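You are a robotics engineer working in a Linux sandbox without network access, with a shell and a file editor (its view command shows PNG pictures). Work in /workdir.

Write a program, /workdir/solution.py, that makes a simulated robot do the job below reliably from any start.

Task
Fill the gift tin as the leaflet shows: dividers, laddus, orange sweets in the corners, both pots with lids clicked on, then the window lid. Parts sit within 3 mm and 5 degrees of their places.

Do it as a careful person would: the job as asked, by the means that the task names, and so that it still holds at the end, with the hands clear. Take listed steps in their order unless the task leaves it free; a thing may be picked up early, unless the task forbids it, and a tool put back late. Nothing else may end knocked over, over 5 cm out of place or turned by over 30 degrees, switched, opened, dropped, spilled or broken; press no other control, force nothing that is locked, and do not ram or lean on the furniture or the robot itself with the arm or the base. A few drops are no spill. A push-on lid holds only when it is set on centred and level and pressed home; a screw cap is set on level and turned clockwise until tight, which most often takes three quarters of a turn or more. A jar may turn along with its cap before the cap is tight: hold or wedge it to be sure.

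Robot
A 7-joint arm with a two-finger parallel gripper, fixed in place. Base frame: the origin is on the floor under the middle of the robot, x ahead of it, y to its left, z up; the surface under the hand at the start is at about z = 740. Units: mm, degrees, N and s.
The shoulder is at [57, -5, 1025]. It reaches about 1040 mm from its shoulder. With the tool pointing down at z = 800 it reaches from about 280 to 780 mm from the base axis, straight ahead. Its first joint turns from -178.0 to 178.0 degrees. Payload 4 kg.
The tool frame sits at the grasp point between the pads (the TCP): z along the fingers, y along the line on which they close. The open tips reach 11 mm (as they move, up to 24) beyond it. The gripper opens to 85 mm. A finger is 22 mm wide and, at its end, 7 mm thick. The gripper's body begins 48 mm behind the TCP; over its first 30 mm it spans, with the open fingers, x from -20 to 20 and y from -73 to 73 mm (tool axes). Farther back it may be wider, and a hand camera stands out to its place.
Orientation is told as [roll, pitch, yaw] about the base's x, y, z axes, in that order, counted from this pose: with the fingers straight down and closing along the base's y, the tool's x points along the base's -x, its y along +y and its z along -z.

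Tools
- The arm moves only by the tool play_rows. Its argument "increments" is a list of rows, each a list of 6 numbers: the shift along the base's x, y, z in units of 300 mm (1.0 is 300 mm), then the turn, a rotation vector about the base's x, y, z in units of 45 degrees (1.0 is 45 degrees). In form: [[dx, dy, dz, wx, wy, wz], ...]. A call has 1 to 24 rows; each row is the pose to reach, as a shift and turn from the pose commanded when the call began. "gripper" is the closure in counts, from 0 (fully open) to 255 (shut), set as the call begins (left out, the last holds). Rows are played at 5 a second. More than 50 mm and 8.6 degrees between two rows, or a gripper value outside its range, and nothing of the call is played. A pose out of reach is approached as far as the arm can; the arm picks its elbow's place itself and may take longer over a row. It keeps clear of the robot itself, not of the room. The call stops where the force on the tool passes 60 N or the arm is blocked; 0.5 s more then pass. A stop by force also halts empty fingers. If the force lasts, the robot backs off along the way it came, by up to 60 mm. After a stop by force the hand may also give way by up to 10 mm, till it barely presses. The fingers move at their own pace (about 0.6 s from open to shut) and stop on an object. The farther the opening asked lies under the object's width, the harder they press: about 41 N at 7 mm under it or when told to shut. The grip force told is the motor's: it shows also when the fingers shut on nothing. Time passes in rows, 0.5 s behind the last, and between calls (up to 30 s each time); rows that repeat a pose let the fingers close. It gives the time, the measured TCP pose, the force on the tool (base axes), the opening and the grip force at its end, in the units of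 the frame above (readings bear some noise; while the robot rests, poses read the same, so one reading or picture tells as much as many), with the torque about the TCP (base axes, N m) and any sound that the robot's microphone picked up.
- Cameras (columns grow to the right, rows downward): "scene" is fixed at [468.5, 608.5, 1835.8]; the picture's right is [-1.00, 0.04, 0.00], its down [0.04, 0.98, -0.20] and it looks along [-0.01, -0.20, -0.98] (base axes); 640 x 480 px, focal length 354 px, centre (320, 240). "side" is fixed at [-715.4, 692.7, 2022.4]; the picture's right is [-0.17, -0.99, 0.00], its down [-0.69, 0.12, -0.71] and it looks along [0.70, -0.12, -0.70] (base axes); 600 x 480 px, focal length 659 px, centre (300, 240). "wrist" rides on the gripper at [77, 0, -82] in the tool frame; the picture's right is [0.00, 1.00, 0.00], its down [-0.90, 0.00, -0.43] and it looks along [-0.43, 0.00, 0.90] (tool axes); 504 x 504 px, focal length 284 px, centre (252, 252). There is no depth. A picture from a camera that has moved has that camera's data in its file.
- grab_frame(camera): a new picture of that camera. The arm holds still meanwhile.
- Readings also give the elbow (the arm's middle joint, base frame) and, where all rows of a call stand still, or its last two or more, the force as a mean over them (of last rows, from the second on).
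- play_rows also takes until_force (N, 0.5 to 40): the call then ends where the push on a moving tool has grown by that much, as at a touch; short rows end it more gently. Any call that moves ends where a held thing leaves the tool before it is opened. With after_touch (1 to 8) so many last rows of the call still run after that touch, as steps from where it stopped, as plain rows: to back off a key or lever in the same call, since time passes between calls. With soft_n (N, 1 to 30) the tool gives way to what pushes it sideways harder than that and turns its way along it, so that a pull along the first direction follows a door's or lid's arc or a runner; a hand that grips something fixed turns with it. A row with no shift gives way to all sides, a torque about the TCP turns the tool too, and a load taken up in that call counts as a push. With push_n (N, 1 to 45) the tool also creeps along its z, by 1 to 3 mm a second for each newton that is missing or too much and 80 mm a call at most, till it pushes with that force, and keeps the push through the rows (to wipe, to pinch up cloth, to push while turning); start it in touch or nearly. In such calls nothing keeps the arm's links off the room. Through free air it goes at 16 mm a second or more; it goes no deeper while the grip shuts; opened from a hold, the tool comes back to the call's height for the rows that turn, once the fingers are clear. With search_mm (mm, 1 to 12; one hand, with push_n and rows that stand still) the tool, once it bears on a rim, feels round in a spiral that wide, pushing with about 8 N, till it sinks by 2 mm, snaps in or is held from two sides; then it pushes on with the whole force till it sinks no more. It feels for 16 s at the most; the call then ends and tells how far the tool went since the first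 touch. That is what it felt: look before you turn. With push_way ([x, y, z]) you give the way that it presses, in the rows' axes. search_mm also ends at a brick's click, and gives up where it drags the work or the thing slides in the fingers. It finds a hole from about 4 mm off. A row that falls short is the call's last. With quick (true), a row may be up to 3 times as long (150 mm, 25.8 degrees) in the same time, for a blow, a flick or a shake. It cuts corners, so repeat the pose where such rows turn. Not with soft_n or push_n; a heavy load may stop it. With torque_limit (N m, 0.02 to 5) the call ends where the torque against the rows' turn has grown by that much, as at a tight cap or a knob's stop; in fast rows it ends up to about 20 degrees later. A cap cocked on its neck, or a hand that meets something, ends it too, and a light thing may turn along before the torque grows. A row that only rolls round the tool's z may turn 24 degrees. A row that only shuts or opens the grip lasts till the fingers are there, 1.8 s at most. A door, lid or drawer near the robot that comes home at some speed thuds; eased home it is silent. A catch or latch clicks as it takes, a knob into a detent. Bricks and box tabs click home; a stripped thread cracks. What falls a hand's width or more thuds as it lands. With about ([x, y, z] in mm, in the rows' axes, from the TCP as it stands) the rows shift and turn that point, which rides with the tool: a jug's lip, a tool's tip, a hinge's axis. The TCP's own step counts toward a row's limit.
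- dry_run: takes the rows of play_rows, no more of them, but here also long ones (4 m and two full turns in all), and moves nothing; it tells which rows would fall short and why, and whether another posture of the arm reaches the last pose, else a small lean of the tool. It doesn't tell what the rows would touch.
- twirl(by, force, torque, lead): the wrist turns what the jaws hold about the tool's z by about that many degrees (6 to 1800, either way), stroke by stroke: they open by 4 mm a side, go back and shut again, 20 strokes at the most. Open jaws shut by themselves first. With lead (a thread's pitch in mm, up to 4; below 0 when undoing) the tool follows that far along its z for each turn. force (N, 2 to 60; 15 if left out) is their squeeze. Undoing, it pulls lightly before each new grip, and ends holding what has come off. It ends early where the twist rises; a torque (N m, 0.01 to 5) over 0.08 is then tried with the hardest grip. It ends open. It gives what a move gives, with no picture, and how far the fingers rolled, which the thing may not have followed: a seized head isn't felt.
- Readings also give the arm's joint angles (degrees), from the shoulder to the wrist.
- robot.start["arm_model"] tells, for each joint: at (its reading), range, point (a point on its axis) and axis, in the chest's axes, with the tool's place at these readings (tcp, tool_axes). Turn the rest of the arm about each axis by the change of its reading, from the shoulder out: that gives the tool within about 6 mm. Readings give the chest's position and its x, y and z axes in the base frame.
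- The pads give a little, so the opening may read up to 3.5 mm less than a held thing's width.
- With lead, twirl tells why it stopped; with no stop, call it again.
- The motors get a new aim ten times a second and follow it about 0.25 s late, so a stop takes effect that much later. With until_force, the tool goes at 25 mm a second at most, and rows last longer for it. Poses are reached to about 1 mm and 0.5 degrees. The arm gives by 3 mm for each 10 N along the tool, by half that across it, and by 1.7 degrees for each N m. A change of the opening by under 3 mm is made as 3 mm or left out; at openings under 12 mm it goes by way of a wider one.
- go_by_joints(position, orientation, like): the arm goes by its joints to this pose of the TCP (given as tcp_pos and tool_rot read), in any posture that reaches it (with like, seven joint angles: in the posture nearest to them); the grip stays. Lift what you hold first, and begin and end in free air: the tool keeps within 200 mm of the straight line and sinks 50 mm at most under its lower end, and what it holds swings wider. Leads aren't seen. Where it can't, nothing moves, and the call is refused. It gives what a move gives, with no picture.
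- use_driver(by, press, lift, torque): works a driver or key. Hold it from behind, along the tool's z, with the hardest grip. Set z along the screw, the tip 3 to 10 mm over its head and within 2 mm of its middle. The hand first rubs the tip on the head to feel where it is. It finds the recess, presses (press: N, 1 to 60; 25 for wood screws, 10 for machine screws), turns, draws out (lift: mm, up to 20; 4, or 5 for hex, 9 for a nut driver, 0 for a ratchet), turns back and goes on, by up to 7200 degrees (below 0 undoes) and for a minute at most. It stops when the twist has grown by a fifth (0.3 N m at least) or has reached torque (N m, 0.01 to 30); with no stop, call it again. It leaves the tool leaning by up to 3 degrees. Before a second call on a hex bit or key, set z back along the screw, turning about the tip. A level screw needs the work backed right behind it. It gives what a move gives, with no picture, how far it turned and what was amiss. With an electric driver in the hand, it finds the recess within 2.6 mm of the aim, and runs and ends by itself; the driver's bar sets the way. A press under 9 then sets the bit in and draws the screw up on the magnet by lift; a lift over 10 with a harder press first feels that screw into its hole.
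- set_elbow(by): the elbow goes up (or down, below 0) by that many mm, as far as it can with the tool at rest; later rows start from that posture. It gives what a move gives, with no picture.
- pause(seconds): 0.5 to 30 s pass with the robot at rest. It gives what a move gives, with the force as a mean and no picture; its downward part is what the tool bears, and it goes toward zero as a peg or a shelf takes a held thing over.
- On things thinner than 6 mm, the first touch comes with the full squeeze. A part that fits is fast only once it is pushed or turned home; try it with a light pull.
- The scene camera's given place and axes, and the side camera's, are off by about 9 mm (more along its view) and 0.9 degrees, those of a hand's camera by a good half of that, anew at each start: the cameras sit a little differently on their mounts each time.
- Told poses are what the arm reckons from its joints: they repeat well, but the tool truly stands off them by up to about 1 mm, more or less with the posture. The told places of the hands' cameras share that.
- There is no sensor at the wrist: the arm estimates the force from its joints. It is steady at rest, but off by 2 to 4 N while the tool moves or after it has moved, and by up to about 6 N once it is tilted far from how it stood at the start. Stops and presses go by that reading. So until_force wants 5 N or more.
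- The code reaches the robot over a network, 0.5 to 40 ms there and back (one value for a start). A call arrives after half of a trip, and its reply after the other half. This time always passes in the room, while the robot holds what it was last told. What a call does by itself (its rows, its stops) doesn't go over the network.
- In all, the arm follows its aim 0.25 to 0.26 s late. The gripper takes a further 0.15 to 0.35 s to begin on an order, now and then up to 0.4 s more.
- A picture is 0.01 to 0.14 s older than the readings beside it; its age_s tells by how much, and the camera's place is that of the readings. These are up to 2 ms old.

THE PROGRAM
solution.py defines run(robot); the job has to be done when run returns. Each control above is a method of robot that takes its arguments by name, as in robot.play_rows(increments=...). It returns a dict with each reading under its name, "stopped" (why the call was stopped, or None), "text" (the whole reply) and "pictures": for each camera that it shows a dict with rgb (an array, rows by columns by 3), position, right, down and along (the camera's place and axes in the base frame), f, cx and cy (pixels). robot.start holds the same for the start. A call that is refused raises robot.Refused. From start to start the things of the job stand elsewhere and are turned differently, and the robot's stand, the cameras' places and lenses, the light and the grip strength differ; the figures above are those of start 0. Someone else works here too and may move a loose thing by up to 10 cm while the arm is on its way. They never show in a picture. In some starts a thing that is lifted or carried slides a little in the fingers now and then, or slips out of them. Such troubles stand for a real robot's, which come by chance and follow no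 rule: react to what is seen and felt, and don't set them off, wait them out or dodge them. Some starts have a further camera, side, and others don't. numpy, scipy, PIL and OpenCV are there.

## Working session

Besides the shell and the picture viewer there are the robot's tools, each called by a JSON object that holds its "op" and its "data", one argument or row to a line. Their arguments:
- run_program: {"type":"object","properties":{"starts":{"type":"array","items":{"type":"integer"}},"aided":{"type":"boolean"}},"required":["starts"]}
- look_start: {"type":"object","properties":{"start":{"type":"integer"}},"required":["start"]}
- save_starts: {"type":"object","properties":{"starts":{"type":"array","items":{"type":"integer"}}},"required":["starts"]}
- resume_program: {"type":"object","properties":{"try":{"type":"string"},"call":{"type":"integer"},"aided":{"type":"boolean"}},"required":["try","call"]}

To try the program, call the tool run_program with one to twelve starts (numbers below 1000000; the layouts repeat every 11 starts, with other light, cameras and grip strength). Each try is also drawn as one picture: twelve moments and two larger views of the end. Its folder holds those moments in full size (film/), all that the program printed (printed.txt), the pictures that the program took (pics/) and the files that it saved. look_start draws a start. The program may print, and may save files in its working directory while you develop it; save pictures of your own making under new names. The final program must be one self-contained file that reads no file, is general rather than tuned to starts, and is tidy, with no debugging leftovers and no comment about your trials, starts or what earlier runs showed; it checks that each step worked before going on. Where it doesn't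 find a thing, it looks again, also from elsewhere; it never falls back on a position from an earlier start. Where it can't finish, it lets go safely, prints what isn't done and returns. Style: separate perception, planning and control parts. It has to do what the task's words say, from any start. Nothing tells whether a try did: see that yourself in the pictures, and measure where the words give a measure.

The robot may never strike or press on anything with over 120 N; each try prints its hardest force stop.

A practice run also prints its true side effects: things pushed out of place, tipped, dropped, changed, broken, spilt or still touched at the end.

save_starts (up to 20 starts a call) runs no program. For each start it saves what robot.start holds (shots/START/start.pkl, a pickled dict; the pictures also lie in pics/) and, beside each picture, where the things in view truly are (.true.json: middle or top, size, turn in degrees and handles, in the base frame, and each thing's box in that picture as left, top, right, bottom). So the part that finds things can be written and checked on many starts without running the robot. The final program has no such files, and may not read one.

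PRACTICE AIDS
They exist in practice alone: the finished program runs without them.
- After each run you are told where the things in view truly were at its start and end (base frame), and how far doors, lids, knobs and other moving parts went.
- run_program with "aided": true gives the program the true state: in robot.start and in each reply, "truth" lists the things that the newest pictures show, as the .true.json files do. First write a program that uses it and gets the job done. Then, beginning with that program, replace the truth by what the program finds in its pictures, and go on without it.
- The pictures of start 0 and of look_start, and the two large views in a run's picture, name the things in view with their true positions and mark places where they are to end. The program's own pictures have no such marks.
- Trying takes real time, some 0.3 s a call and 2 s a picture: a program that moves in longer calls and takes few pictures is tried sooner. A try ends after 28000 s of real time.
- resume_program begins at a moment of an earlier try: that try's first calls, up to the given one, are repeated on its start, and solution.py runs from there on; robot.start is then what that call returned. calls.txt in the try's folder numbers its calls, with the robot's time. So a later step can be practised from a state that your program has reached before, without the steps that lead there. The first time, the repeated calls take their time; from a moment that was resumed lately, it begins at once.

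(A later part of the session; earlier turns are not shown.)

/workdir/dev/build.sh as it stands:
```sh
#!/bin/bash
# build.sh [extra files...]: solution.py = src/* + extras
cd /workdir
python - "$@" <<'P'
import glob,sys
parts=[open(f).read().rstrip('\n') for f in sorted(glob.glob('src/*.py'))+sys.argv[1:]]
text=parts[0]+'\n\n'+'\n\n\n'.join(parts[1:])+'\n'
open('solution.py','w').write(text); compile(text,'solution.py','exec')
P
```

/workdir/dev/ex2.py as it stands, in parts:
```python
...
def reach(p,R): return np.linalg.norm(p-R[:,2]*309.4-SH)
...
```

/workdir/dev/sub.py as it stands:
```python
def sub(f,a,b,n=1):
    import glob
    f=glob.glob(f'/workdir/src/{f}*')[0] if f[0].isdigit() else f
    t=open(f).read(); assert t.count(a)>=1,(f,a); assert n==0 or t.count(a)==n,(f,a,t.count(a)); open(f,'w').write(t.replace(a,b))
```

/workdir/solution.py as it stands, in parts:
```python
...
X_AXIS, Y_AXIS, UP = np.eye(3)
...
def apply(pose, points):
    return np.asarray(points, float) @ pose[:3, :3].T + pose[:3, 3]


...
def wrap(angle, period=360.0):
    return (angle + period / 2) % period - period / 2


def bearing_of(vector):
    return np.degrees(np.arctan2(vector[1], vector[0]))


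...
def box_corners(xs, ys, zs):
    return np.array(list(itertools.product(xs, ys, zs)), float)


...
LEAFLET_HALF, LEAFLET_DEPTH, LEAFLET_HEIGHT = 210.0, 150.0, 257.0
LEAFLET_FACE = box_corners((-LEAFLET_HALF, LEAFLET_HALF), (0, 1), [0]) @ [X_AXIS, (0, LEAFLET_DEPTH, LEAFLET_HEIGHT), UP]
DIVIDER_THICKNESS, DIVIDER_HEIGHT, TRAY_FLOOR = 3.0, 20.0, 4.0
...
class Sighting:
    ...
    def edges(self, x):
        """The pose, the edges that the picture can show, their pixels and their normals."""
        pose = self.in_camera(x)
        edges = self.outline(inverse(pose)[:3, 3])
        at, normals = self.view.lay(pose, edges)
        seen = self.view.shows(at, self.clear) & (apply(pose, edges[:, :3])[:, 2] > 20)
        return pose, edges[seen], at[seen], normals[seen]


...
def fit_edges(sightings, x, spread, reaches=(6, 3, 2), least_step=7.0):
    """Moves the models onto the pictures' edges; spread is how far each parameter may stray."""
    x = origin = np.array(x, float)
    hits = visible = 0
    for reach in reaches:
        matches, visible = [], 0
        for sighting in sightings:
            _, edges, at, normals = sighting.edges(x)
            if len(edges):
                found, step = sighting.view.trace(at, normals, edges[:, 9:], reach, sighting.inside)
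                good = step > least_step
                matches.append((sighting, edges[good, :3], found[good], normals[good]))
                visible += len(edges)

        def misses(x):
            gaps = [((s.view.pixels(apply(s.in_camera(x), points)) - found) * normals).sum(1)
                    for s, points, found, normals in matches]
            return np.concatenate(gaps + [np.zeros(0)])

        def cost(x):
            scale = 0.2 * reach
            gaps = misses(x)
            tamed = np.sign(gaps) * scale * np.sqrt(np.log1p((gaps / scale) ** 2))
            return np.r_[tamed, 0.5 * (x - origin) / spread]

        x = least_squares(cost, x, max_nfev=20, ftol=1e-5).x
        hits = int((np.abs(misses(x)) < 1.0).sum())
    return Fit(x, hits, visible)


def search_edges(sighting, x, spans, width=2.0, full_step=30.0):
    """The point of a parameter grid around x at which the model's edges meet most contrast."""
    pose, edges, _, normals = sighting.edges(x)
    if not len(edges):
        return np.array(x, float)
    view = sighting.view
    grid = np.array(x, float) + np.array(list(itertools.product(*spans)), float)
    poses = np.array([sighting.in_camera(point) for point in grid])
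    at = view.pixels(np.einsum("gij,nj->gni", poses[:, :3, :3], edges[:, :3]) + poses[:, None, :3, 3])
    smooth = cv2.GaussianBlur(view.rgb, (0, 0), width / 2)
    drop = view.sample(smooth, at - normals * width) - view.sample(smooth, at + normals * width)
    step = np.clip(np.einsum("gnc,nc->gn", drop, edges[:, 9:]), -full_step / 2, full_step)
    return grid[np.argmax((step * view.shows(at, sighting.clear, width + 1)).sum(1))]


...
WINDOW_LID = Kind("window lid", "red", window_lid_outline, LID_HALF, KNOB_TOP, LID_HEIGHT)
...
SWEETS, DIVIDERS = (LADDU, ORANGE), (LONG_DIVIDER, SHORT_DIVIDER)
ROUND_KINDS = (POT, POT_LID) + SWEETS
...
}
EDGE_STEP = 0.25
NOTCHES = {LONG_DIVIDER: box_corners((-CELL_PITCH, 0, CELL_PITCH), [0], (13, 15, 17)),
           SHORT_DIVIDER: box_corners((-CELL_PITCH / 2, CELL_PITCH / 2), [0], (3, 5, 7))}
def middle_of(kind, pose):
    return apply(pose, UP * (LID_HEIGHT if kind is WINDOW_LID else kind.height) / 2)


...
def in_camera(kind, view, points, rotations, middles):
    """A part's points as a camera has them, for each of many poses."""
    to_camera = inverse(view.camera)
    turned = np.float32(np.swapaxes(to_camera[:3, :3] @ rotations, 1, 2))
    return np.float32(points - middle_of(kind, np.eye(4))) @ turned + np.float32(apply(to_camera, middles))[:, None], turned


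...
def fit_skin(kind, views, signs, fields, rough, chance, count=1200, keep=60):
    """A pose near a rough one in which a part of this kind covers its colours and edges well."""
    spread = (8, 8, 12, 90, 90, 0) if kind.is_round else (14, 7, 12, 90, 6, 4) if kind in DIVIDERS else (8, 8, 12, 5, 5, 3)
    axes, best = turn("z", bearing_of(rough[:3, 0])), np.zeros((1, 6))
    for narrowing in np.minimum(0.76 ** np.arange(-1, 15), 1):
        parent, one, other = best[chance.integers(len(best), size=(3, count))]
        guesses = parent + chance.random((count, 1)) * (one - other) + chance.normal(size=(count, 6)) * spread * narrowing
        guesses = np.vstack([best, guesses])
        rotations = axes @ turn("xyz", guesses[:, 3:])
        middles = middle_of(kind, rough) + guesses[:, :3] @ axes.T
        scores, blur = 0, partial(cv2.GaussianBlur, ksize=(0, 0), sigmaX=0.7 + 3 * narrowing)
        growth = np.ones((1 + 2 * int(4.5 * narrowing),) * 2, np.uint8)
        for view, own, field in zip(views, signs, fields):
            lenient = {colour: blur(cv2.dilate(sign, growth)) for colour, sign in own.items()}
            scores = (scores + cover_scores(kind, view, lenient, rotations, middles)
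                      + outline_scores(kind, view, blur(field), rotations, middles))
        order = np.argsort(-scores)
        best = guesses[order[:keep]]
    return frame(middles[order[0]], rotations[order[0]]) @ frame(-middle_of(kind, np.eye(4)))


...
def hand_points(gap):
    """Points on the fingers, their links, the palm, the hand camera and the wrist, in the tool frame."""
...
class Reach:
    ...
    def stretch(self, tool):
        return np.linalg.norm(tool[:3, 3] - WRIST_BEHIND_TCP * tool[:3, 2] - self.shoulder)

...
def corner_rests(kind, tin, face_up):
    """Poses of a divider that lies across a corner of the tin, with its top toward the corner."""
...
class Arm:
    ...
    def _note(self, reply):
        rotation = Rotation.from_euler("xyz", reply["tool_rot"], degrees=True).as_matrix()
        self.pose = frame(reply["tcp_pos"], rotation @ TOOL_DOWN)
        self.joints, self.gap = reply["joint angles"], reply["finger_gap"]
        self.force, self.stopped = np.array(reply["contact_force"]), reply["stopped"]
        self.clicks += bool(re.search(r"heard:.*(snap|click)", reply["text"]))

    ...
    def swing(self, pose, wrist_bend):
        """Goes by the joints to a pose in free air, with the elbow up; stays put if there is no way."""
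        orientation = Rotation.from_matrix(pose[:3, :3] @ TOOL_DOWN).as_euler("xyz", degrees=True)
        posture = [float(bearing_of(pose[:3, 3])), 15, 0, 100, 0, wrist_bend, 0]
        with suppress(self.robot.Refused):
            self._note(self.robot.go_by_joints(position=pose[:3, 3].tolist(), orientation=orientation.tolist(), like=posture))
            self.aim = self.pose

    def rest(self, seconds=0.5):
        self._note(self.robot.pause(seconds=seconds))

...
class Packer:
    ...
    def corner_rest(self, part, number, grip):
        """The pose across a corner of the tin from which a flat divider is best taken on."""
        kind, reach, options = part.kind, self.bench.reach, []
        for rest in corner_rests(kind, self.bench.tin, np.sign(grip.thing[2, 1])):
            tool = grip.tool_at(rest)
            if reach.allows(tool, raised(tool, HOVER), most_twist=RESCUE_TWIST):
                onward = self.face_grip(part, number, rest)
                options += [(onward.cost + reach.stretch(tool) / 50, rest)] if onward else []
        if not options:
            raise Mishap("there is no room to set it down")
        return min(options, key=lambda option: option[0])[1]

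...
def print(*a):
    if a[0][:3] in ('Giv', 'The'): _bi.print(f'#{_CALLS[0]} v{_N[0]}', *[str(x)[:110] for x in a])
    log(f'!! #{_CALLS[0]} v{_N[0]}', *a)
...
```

```bash
cd /workdir; cat src/30_planning.py src/32_rescue.py
```

```text
# ----------------------------------------------------------------------------------------------
# Planning: obstacles, reach and routes. The hand's heading is the side on which its camera rides;
# a lean points the fingers that way, a roll points them sideways.
# ----------------------------------------------------------------------------------------------

WRIST_BEHIND_TCP, WRIST_REACH, HEADING_RANGE = 309.4, 712.0, 135.0
CARRY_HEIGHT = 62.0


def hand_rotation(heading, lean=0.0, roll=0.0):
    return turn("z", heading) @ turn("x", roll) @ turn("y", -lean) @ np.diag([1.0, -1.0, -1.0])


def heading_of(tool):
    return wrap(yaw_of(tool) + 180)


def lean_of(tool):
    return np.degrees(np.arctan2(tool[2, 0], -tool[2, 2]))


def roll_of(tool):
    return np.degrees(np.arctan2(-tool[2, 1], np.hypot(*tool[:2, 1])))


def backed(tool, distance):
    """The pose drawn back along the pads, as steeply as may be."""
    return shifted(tool, distance * unit(UP - tool[2, 1] * tool[:3, 1]))


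@cache
def finger_points(gap):
    """Points on both fingers, in the tool frame."""
    points = []
    for back, thickness in ((0, 7.3), (3, 8.1), (6, 9), (10, 11), (14, 13), (19, 15), (24, 17), (36, 21)):
        across = gap / 2 + np.linspace(0, thickness, 4)
        points.append(box_corners(span(11, 2.75), np.r_[across, -across], [tip_reach(gap) - back]))
    return np.vstack(points)


@cache
def hand_points(gap):
    """Points on the fingers, their links, the palm, the hand camera and the wrist, in the tool frame."""
    tip = tip_reach(gap)
    joints = [(14, gap / 2 + 21, tip - 36), (15, gap / 2 + 31, tip - 51), (16, 64 + gap / 12, -63 - gap / 3.6), (25, 42, -105)]
    links = [box_corners(np.linspace(-x, x, 8), (-y, y), [z])
             for start, end in itertools.pairwise(joints) for x, y, z in np.linspace(start, end, 11)]
    return np.vstack([finger_points(gap), *links, box_corners((-20, 0, 20), span(40, 4), (-48, -63, -78)),
                      box_corners((55, 80, 105), (-26, 0, 26), (-68, -115)),
                      box_corners((20, 90), (-46, 0, 46), (-130, -190, -260)),
                      lathe([(46, z) for z in range(-105, -261, -25)])])


@dataclass
class Obstacle:
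    """Something that stands on the table: a box, a cylinder, or a board that rises along its y."""

    pose: np.ndarray
    half: tuple
    height: float
    is_round: bool = False
    slope: float = None

    def depth(self, points, margin):
        """How far the deepest of the points that come within the margin lies under its top."""
        x, y, z = apply(inverse(self.pose), points[points[:, 2] < self.pose[2, 3] + self.height]).T
        if self.is_round:
            within = np.hypot(x, y) < self.half[0] + margin
        else:
            within = np.hypot(np.maximum(np.abs(x) - self.half[0], 0),
                              np.maximum(np.abs(y) - self.half[1], 0)) < margin
        height = self.height
        if self.slope:
            height = np.minimum(height, (y + self.half[1] + margin) * self.slope)
        return np.max(height - z, where=within, initial=0.0)


def obstacles_of(kind, pose):
    if tilt_of(pose) > 5 and kind is not WINDOW_LID:
        ground = level(*middle_of(kind, pose)[:2], 0, bearing_of(pose[:3, 0]))
        points = apply(inverse(ground) @ pose, hull_of(kind))
        return [Obstacle(ground, np.abs(points[:, :2]).max(0) + 2, points[:, 2].max() + 1)]
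    if kind is TIN:
        return tin_obstacles(pose)
    if kind is LEAFLET:
        return [Obstacle(pose @ level(0, 110, 0), (LEAFLET_HALF, 110), LEAFLET_HEIGHT,
                         slope=LEAFLET_HEIGHT / LEAFLET_DEPTH)]
    if kind is WINDOW_LID:
        return [Obstacle(pose, LID_HALF, LID_HEIGHT + 1), Obstacle(pose, BOW_HALF, BOW_TOP)]
    if kind is POT:
        return [Obstacle(pose, (21.5, 21.5), kind.height, True)]
    if kind is POT_LID:
        return [Obstacle(pose, (23, 23), kind.height, True)]
    if kind in SWEETS:
        return [Obstacle(pose, kind.half, 28, True), Obstacle(pose, (15, 15), kind.height, True)]
    return [Obstacle(pose, kind.half, kind.height, kind.is_round)]


def tin_obstacles(tin):
    """The floor and the four walls of the tin, and the frame round it."""
    (a, b), (c, d) = TIN_INSIDE, TIN_OUTSIDE
    obstacles = [Obstacle(tin, TIN_INSIDE, TIN_FLOOR)]
    for s in (1, -1):
        obstacles += [Obstacle(tin @ level(s * (a + c) / 2, 0, 0), ((c - a) / 2, d), RIM_HEIGHT),
                      Obstacle(tin @ level(0, s * (b + d) / 2, 0), (c, (d - b) / 2), RIM_HEIGHT),
                      Obstacle(tin @ level(s * (FRAME_HALF[0] - 10), 0, 0), (10, FRAME_HALF[1]), FRAME_HEIGHT),
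                      Obstacle(tin @ level(0, s * (FRAME_HALF[1] - 10), 0), (FRAME_HALF[0], 10), FRAME_HEIGHT)]
    return obstacles


def intrusion(points, obstacles, margin):
    """How far these points have to rise to be clear of the obstacles."""
    return max((obstacle.depth(points, margin) for obstacle in obstacles), default=0.0)


class Reach:
    """Where the arm can hold its tool, and the ways between such poses."""

    def __init__(self, start):
        points = np.array(start["arm_model"]["point"])
        self.shoulder = np.array(start["chest position"]) + np.r_[points[0, :2], points[1, 2]]

    def polar(self, point):
        way = point[:2] - self.shoulder[:2]
        return np.linalg.norm(way), bearing_of(way)

    def point(self, radius, bearing, height):
        return np.r_[self.shoulder[:2], height] + turn("z", bearing)[:, 0] * radius

    def twist(self, tool):
        """The hand's heading, counted from straight away from the shoulder."""
        return wrap(heading_of(tool) - self.polar(tool[:3, 3])[1])

    def stretch(self, tool):
        return np.linalg.norm(tool[:3, 3] - WRIST_BEHIND_TCP * tool[:3, 2] - self.shoulder)

    def allows(self, *tools, most_twist=HEADING_RANGE):
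        return all(260 < self.stretch(t) < WRIST_REACH and abs(self.twist(t)) < most_twist for t in tools)

    def route(self, start, goal, last_joint, is_clear):
        """Poses on an arc round the shoulder, drawn in where reach or an obstacle asks for it."""
        first, last = (np.r_[self.polar(t[:3, 3]), t[2, 3], self.twist(t), lean_of(t), roll_of(t)]
                       for t in (start, goal))
        first[3] = last_joint + wrap(first[3] - last_joint)
        change = last - first
        length = np.linalg.norm(goal[:3, 3] - start[:3, 3])
        count = int(max(length / 36, np.linalg.norm([change[1] + change[3], *change[4:]]) / 6.3)) + 1
        poses = []
        for share in np.arange(1, count) / count:
            radius, bearing, height, twist, *tilt = first + change * (0.8 * share + 0.1 - 0.1 * np.cos(np.pi * share))
            for inward in np.arange(0, 200, 5):
                pose = frame(self.point(radius - inward, bearing, height), hand_rotation(bearing + twist, *tilt))
                if self.stretch(pose) < WRIST_REACH + 5 and is_clear(pose):
                    break
            poses.append(pose)
        return poses + [goal]
# ----------------------------------------------------------------------------------------------
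# Planning: getting hold of a tumbled part. A round one or the window lid is stood on the bare
# table. A flat divider is laid across a corner of the tin, where its faces can be taken. A tin
# that has been lifted along with a part is shoved back into its frame.
# ----------------------------------------------------------------------------------------------

LEAN_RANGE, RESCUE_TWIST, TIPPING_ANGLE = (-10, 70), 165, 32
BY_EDGES = Handling(DIVIDER_HEIGHT, 28, 32, 12, 28, -2, 5)


def righting_lean(rotation, thing):
    """The lean at which a hand that took the thing with this rotation holds it most upright."""
    x, _, z = rotation.T @ thing[:3, 2]
    return float(np.clip(np.degrees(np.arctan2(x, -z)), *LEAN_RANGE))


def tilt_left(rotation, thing):
    return tilt_of(hand_rotation(0, righting_lean(rotation, thing)) @ rotation.T @ thing[:3, :3])


def stays_lying(kind, rotation, thing):
    """Whether a lying sweet can't be stood up from this grip, but only be brought to a handier place."""
    return kind in SWEETS and tilt_of(thing) < 135 and tilt_left(rotation, thing) > TIPPING_ANGLE


def round_grips(kind, thing):
    """Grips across a round part's axis; a sweet may also be taken by its ends.

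    Those with a tight opening need the part drawn between the fingers first.
    """
    wide = replace(HANDLING[kind], higher=11)
    tight = replace(wide, approach=wide.width + 3.5)
    shifts = [np.array([x, y, 0]) for x in span(6, 3) for y in span(6, 1.5) if np.hypot(x, y) < 7]
    grips = []
    for heading, lean in itertools.product(range(0, 360, 10), range(-24, 61, 12)):
        rotation = hand_rotation(heading, lean)
        endwise, left = abs(rotation[:, 1] @ thing[:3, 2]), tilt_left(rotation, thing)
        if endwise > 0.3 and not (kind in SWEETS and endwise > 0.95):
            continue
        cost = 30 + 10 * endwise if stays_lying(kind, rotation, thing) else 0.3 * left + max(left - 18, 0)
        cost += 0.1 * abs(lean)
        tool = frame(middle_of(kind, thing) + rotation[:, 2] * (5 - tip_reach(wide.width)), rotation)
        grips.append(Grip(cost, tool, thing, wide))
        for shift in shifts:
            ahead, aside = (turn("z", heading) * shift).T[:2]
            grips.append(Grip(cost + 3 + 0.5 * np.linalg.norm(shift), shifted(tool, ahead + aside),
                              shifted(thing, aside), tight))
    return grips


def face_grips(kind, thing):
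    """Grips on a divider's faces; askew ones turn it about its foot as the fingers shut."""
    grips = []
    for skew, along, side, lean in itertools.product(span(30, 10), span(kind.half[0] - 16, 5), (0, 180), (0, 12, 24)):
        turned = thing @ frame(rotation=turn("x", skew))
        tool = turned @ grip_pose(kind, level(along, 0, 0), side, lean)
        if abs(roll_of(tool)) < 65 and tool[2, 2] < 0:
            handling = replace(HANDLING[kind], approach=20 + 0.4 * abs(skew))
            cost = 0.3 * abs(skew) + 0.2 * abs(roll_of(tool)) + 0.05 * abs(along) + 0.4 * lean
            grips.append(Grip(cost, tool, turned, handling))
    return grips


def edge_grips(kind, thing):
    """Grips on the long edges of a divider that lies flat."""
    length, across = thing[:3, 0], thing[:3, 2]
    if abs(across[2]) < 0.2:
        across = unit(np.cross(UP, length)) * np.sign(np.cross(UP, length) @ across)
    rotation = np.c_[length, np.cross(across, length), across]
    thing = frame(middle_of(kind, thing) - across * DIVIDER_HEIGHT / 2, rotation)
    face = thing @ frame(UP * DIVIDER_HEIGHT / 2, turn("x", -90 * np.sign(thing[2, 1])))
    grips = []
    for along, side, lean in itertools.product(span(kind.half[0] - 6, 5), (0, 180), range(0, 37, 6)):
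        hand = hand_rotation(side, lean)
        tips = np.array([along, 0, BY_EDGES.tips - DIVIDER_THICKNESS / 2 + 11 * np.sin(np.radians(lean))])
        tool = face @ frame(tips - hand[:, 2] * tip_reach(BY_EDGES.width), hand)
        grips.append(Grip(0.1 * abs(along) + 0.4 * lean, tool, thing, BY_EDGES))
    return grips if abs(across[2]) < 0.7 else []


def shunning(grips, tried):
    """The grips, with those dearer that are like one that has been tried."""
    def repeats(grip):
        return sum(np.all(np.abs(offset(grip.tool, tool)) < (30, 30, 30, 8, 8, 8)) for tool in tried)

    return [replace(grip, cost=grip.cost + 10 * repeats(grip)) for grip in grips]


def drawing_rise(kind, grip, around):
    """How much higher the fingers have to stay while they draw a round part between them."""
    return max(rise_to_clear(grip.tool, (HANDLING[kind].approach, grip.handling.width), around), grip.rise)


def takes_cleanly(kind, grip, around):
    """Whether the fingers can draw a round part between them, and shut on nothing else."""
    def rise_over(ys):
        points = box_corners(span(11, 2.75), np.r_[ys, -ys], [tip_reach(grip.handling.approach)])
        return intrusion(apply(grip.tool, points), around, 0.3)

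    inner = grip.handling.approach / 2
    between, under = rise_over(np.arange(0, inner + 1)), rise_over(inner + np.array([2, 3.5, 5]))
    return between < under + 1.5 and drawing_rise(kind, grip, around) < 15


def plan_lift(reach, kind, grips, around):
    """The best of these grips; None if none will do."""
    best = None
    for grip in sorted(grips, key=lambda grip: grip.cost):
        if best and grip.cost > best.cost:
            break
        grip = with_room(reach, grip, around, RESCUE_TWIST)
        if grip and not (best and grip.cost > best.cost) and (not kind.is_round or takes_cleanly(kind, grip, around)):
            best = grip
    return best


def plan_shove(reach, tin, seat, around):
    """The poses from and to which the shut fingers shove a perched tin toward its seat; None if there is no room."""
    best = (0.0, None)
    for axis, side, along, lean in itertools.product((0, 1), (1, -1), (0, 0.6, -0.6), range(0, 40, 12)):
        on_wall = (np.eye(3)[axis] * side + np.eye(3)[1 - axis] * along) * (*TIN_OUTSIDE, 0) + UP * (RIM_HEIGHT - 6)
        outward, goal = seat[:3, axis] * side, apply(seat, on_wall)
        excess = (apply(tin, on_wall) - goal) @ outward
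        rotation = hand_rotation(reach.polar(goal)[1], lean)
        tips = finger_points(0) @ rotation.T
        tips = tips[tips[:, 2] < tips[:, 2].min() + 10]
        touch = frame(goal - UP * tips[:, 2].min() - outward * (tips @ outward).min(), rotation)
        start, end = shifted(touch, outward * (excess + 8)), shifted(touch, outward * -3)
        gain = excess - abs(along) - 0.02 * lean
        if gain > best[0] and reach.allows(start, end) and rise_to_clear(start, [0], around) == 0:
            best = gain, (start, end)
    return best[1]


def corner_rests(kind, tin, face_up):
    """Poses of a divider that lies across a corner of the tin, with its top toward the corner."""
    for corner in box_corners((1, -1), (1, -1), [0]):
        outward, normal = unit(corner), UP * face_up
        foot = corner * (*TIN_OUTSIDE, 0) - 46 * outward + UP * (RIM_HEIGHT + DIVIDER_THICKNESS / 2)
        for side in (1, -1):
            yield tin @ frame(foot, np.c_[np.cross(normal, outward), normal, outward]) @ level(side * 15, 0, 0)


def table_rests(reach, kind, grip, table):
    """Poses on the table in which the held part stands as upright as may be, the handiest first."""
    lying, rests = stays_lying(kind, grip.tool[:3, :3], grip.thing), []
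    lean = lean_of(grip.tool) if lying else righting_lean(grip.tool[:3, :3], grip.thing)
    for radius, bearing, twist in itertools.product(range(340, 900, 30), span(100, 4), span(90, 30)):
        rotation = hand_rotation(bearing + twist, lean) @ grip.tool[:3, :3].T @ grip.thing[:3, :3]
        rest = frame(reach.point(radius, bearing, table), rotation)
        rest = raised(rest, table - apply(rest, hull_of(kind))[:, 2].min())
        tool = grip.tool_at(rest)
        if reach.allows(tool, raised(tool, HOVER)):
            unhandy = abs(radius - 460) + abs(wrap(bearing_of(rest[:3, 2]) - bearing)) if lying else abs(reach.stretch(tool) - 500)
            rests.append((apart(rest, grip.thing) + 3 * unhandy + abs(twist) * (1 + abs(lean) / 5), rest))
    return [rest for _, rest in sorted(rests, key=lambda entry: entry[0])]
```

```bash
cd /workdir; dev/build.sh; python - <<'E'
import ast,re,collections
src=open('solution.py').read(); t=ast.parse(src)
words=collections.Counter(re.findall(r'[A-Za-z_][A-Za-z_0-9]*',src))
defs=set()
for n in ast.walk(t):
    if isinstance(n,(ast.FunctionDef,ast.ClassDef)): defs.add(n.name)
    if isinstance(n,ast.Name) and isinstance(n.ctx,ast.Store): defs.add(n.id)
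    if isinstance(n,ast.Attribute) and isinstance(n.ctx,ast.Store): defs.add(n.attr)
    if isinstance(n,ast.alias): defs.add((n.asname or n.name).split('.')[-1])
print('once:',[d for d in defs if words[d]<2])
# unused args/locals
for f in ast.walk(t):
    if isinstance(f,ast.FunctionDef):
        loads={n.id for n in ast.walk(f) if isinstance(n,ast.Name) and isinstance(n.ctx,ast.Load)}
        st={n.id for n in ast.walk(f) if isinstance(n,ast.Name) and isinstance(n.ctx,ast.Store)}|{a.arg for a in f.args.args}
        u=st-loads-{'_','self'}
        if u: print(f.name,u)
for i,l in enumerate(src.split('\n'),1):
    if len(l)>120: print(i,len(l),l.strip()[:60])
print(len(src.split('\n')))
for c in "table green red gold orange brown cream ivory powder warm cocoa grey beige white".split(): print(c,len(re.findall(r'"[a-z ]*\b%s\b[a-z ]*"'%c,src)),end='; ')
E
grep -n "print(\|open(\|truth\|pickle" solution.py
```

```text
once: []
search_edges {'pose'}
gripper_outline {'eye'}
divider_outline {'eye'}
corner_rests {'kind'}
125 121 LEAFLET_FACE = box_corners((-LEAFLET_HALF, LEAFLET_HALF), (0
881 124 return np.float32(points - middle_of(kind, np.eye(4))) @ tur
917 123 spread = (8, 8, 12, 90, 90, 0) if kind.is_round else (14, 7,
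921 122 guesses = parent + chance.random((count, 1)) * (one - other)
1029 127 joints = [(14, gap / 2 + 21, tip - 36), (15, gap / 2 + 31, t
1448 131 unhandy = abs(radius - 460) + abs(wrap(bearing_of(rest[:3, 2
1534 126 self._note(self.robot.go_by_joints(position=pose[:3, 3].toli
2288
table 7; green 6; red 7; gold 5; orange 5; brown 4; cream 4; ivory 2; powder 4; warm 3; cocoa 2; grey 4; beige 2; white 5; 1782:            print(f"Can't look there: {mishap}.")
1822:            print(f"Can't look there: {mishap}.")
1915:                print(f"{kind.name.capitalize()}: {mishap}.")
2266:            print(f"Putting it back: {mishap}.")
2281:        print("The tin is filled and closed.")
2283:        print(f"Giving up: {reason}. Not done:", ", ".join(kind.name for kind in packer.open_steps()))
2287:        print(f"The hand can't be parked: {mishap}.")
```

```bash
cd /workdir; python - <<'E'
exec(open('dev/sub.py').read())
sub('21','    pose, edges, _, normals = sighting.edges(x)\n    if not len(edges):','    _, edges, _, normals = sighting.edges(x)\n    if not len(edges):')
sub('21','''        """The pose, the edges that the picture can show, their pixels and their normals."""''','''        """The edges that the picture can show, their pixels and their normals."""''')
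sub('21','return pose, edges[seen], at[seen], normals[seen]','return edges[seen], at[seen], normals[seen]')
sub('21','_, edges, at, normals = sighting.edges(x)','edges, at, normals = sighting.edges(x)')
sub('21','_, edges, _, normals = sighting.edges(x)','edges, _, normals = sighting.edges(x)')
sub('32','def corner_rests(kind, tin, face_up):','def corner_rests(tin, face_up):')
sub('60','corner_rests(kind, self.bench.tin,','corner_rests(self.bench.tin,')
sub('20','''LEAFLET_FACE = box_corners((-LEAFLET_HALF, LEAFLET_HALF), (0, 1), [0]) @ [X_AXIS, (0, LEAFLET_DEPTH, LEAFLET_HEIGHT), UP]''',
'''LEAFLET_FACE = np.array([(side * LEAFLET_HALF, up * LEAFLET_DEPTH, up * LEAFLET_HEIGHT)
                         for side in (-1, 1) for up in (0, 1)])''')
sub('25','''    return np.float32(points - middle_of(kind, np.eye(4))) @ turned + np.float32(apply(to_camera, middles))[:, None], turned''',
'''    about_middle = np.float32(points - middle_of(kind, np.eye(4)))
    return about_middle @ turned + np.float32(apply(to_camera, middles))[:, None], turned''')
sub('25','''    spread = (8, 8, 12, 90, 90, 0) if kind.is_round else (14, 7, 12, 90, 6, 4) if kind in DIVIDERS else (8, 8, 12, 5, 5, 3)
    axes, best''','''    axes, best''')
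sub('25','''        guesses = parent + chance.random((count, 1)) * (one - other) + chance.normal(size=(count, 6)) * spread * narrowing
        guesses = np.vstack([best, guesses])''','''        guesses = parent + chance.random((count, 1)) * (one - other)
        guesses = np.vstack([best, guesses + chance.normal(size=(count, 6)) * STRAY_SPREADS[kind] * narrowing])''')
sub('25','''EDGE_STEP = 0.25
''','''STRAY_SPREADS = {WINDOW_LID: (8, 8, 12, 5, 5, 3), **dict.fromkeys(DIVIDERS, (14, 7, 12, 90, 6, 4)),
                 **dict.fromkeys(ROUND_KINDS, (8, 8, 12, 90, 90, 0))}
EDGE_STEP = 0.25
''')
sub('30','''    joints = [(14, gap / 2 + 21, tip - 36), (15, gap / 2 + 31, tip - 51), (16, 64 + gap / 12, -63 - gap / 3.6), (25, 42, -105)]''',
'''    joints = [(14, gap / 2 + 21, tip - 36), (15, gap / 2 + 31, tip - 51),
              (16, 64 + gap / 12, -63 - gap / 3.6), (25, 42, -105)]''')
sub('32','''            unhandy = abs(radius - 460) + abs(wrap(bearing_of(rest[:3, 2]) - bearing)) if lying else abs(reach.stretch(tool) - 500)
''','''            if lying:
                unhandy = abs(radius - 460) + abs(wrap(bearing_of(rest[:3, 2]) - bearing))
            else:
                unhandy = abs(reach.stretch(tool) - 500)
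''')
sub('40','''            self._note(self.robot.go_by_joints(position=pose[:3, 3].tolist(), orientation=orientation.tolist(), like=posture))
            self.aim''','''            self._note(self.robot.go_by_joints(position=pose[:3, 3].tolist(), orientation=orientation.tolist(),
                                               like=posture))
            self.aim''')
E
grep -n "\.edges(" src/* dev/debug.py; dev/build.sh; awk 'length>120' solution.py; python - <<'E'
import importlib.util,sys,glob,numpy as np
def load(name,src):
    import types; m=types.ModuleType(name); sys.modules[name]=m; exec(compile(src,name,'exec'),m.__dict__); return m
new=load('n',open('/workdir/solution.py').read())
old=load('o','\n\n'.join(open(f).read() for f in sorted(glob.glob('/tmp/src_038/*.py'))))
print(np.allclose(new.LEAFLET_FACE,old.LEAFLET_FACE), np.allclose(new.hand_points(30),old.hand_points(30)))
E
diff -r /tmp/src_038 src | grep -c '^[<>]'; ls runs/037_start70/*.pk | head -3; ls dev
```

```text
src/21_view.py:177:            edges, at, normals = sighting.edges(x)
src/21_view.py:202:    edges, _, normals = sighting.edges(x)
dev/debug.py:43:    _OVER.setdefault(v.n, []).append((sightings_of(outline, [v], pose)[0].edges(np.zeros(6))[2], rough, pose, name, _QUIET[0], fit.hits, fit.visible, col))
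True True
36
runs/037_start70/over.pk
runs/037_start70/state_121.pk
runs/037_start70/state_146.pk
base.py
build.sh
cal.py
cases.py
debug.py
dims.py
drop.py
ex1.py
ex2.py
go.py
go.txt
grips.py
joint.pk
joint.py
judge.py
lg.sh
lib.py
lidshift.py
mont.py
ov.py
resume.py
s1.py
s2.py
s3.py
s4.py
s4skip.txt
s5.py
sub.py
sum.sh
sv.py
t1.py
t2.py
t3.py
t4.py
t5.py
t6.py
t7.py
watch.py
zoom.py
```

```bash
cd /workdir; sed -i 's/\.edges(np.zeros(6))\[2\]/.edges(np.zeros(6))[1]/' dev/debug.py; dev/build.sh; cp solution.py /tmp/final_a.py; rm -rf /tmp/src_039; cp -r src /tmp/src_039; tail -5 solution.py
```

```text
        print(f"Giving up: {reason}. Not done:", ", ".join(kind.name for kind in packer.open_steps()))
    try:
        bench.park()
    except Mishap as mishap:
        print(f"The hand can't be parked: {mishap}.")
```

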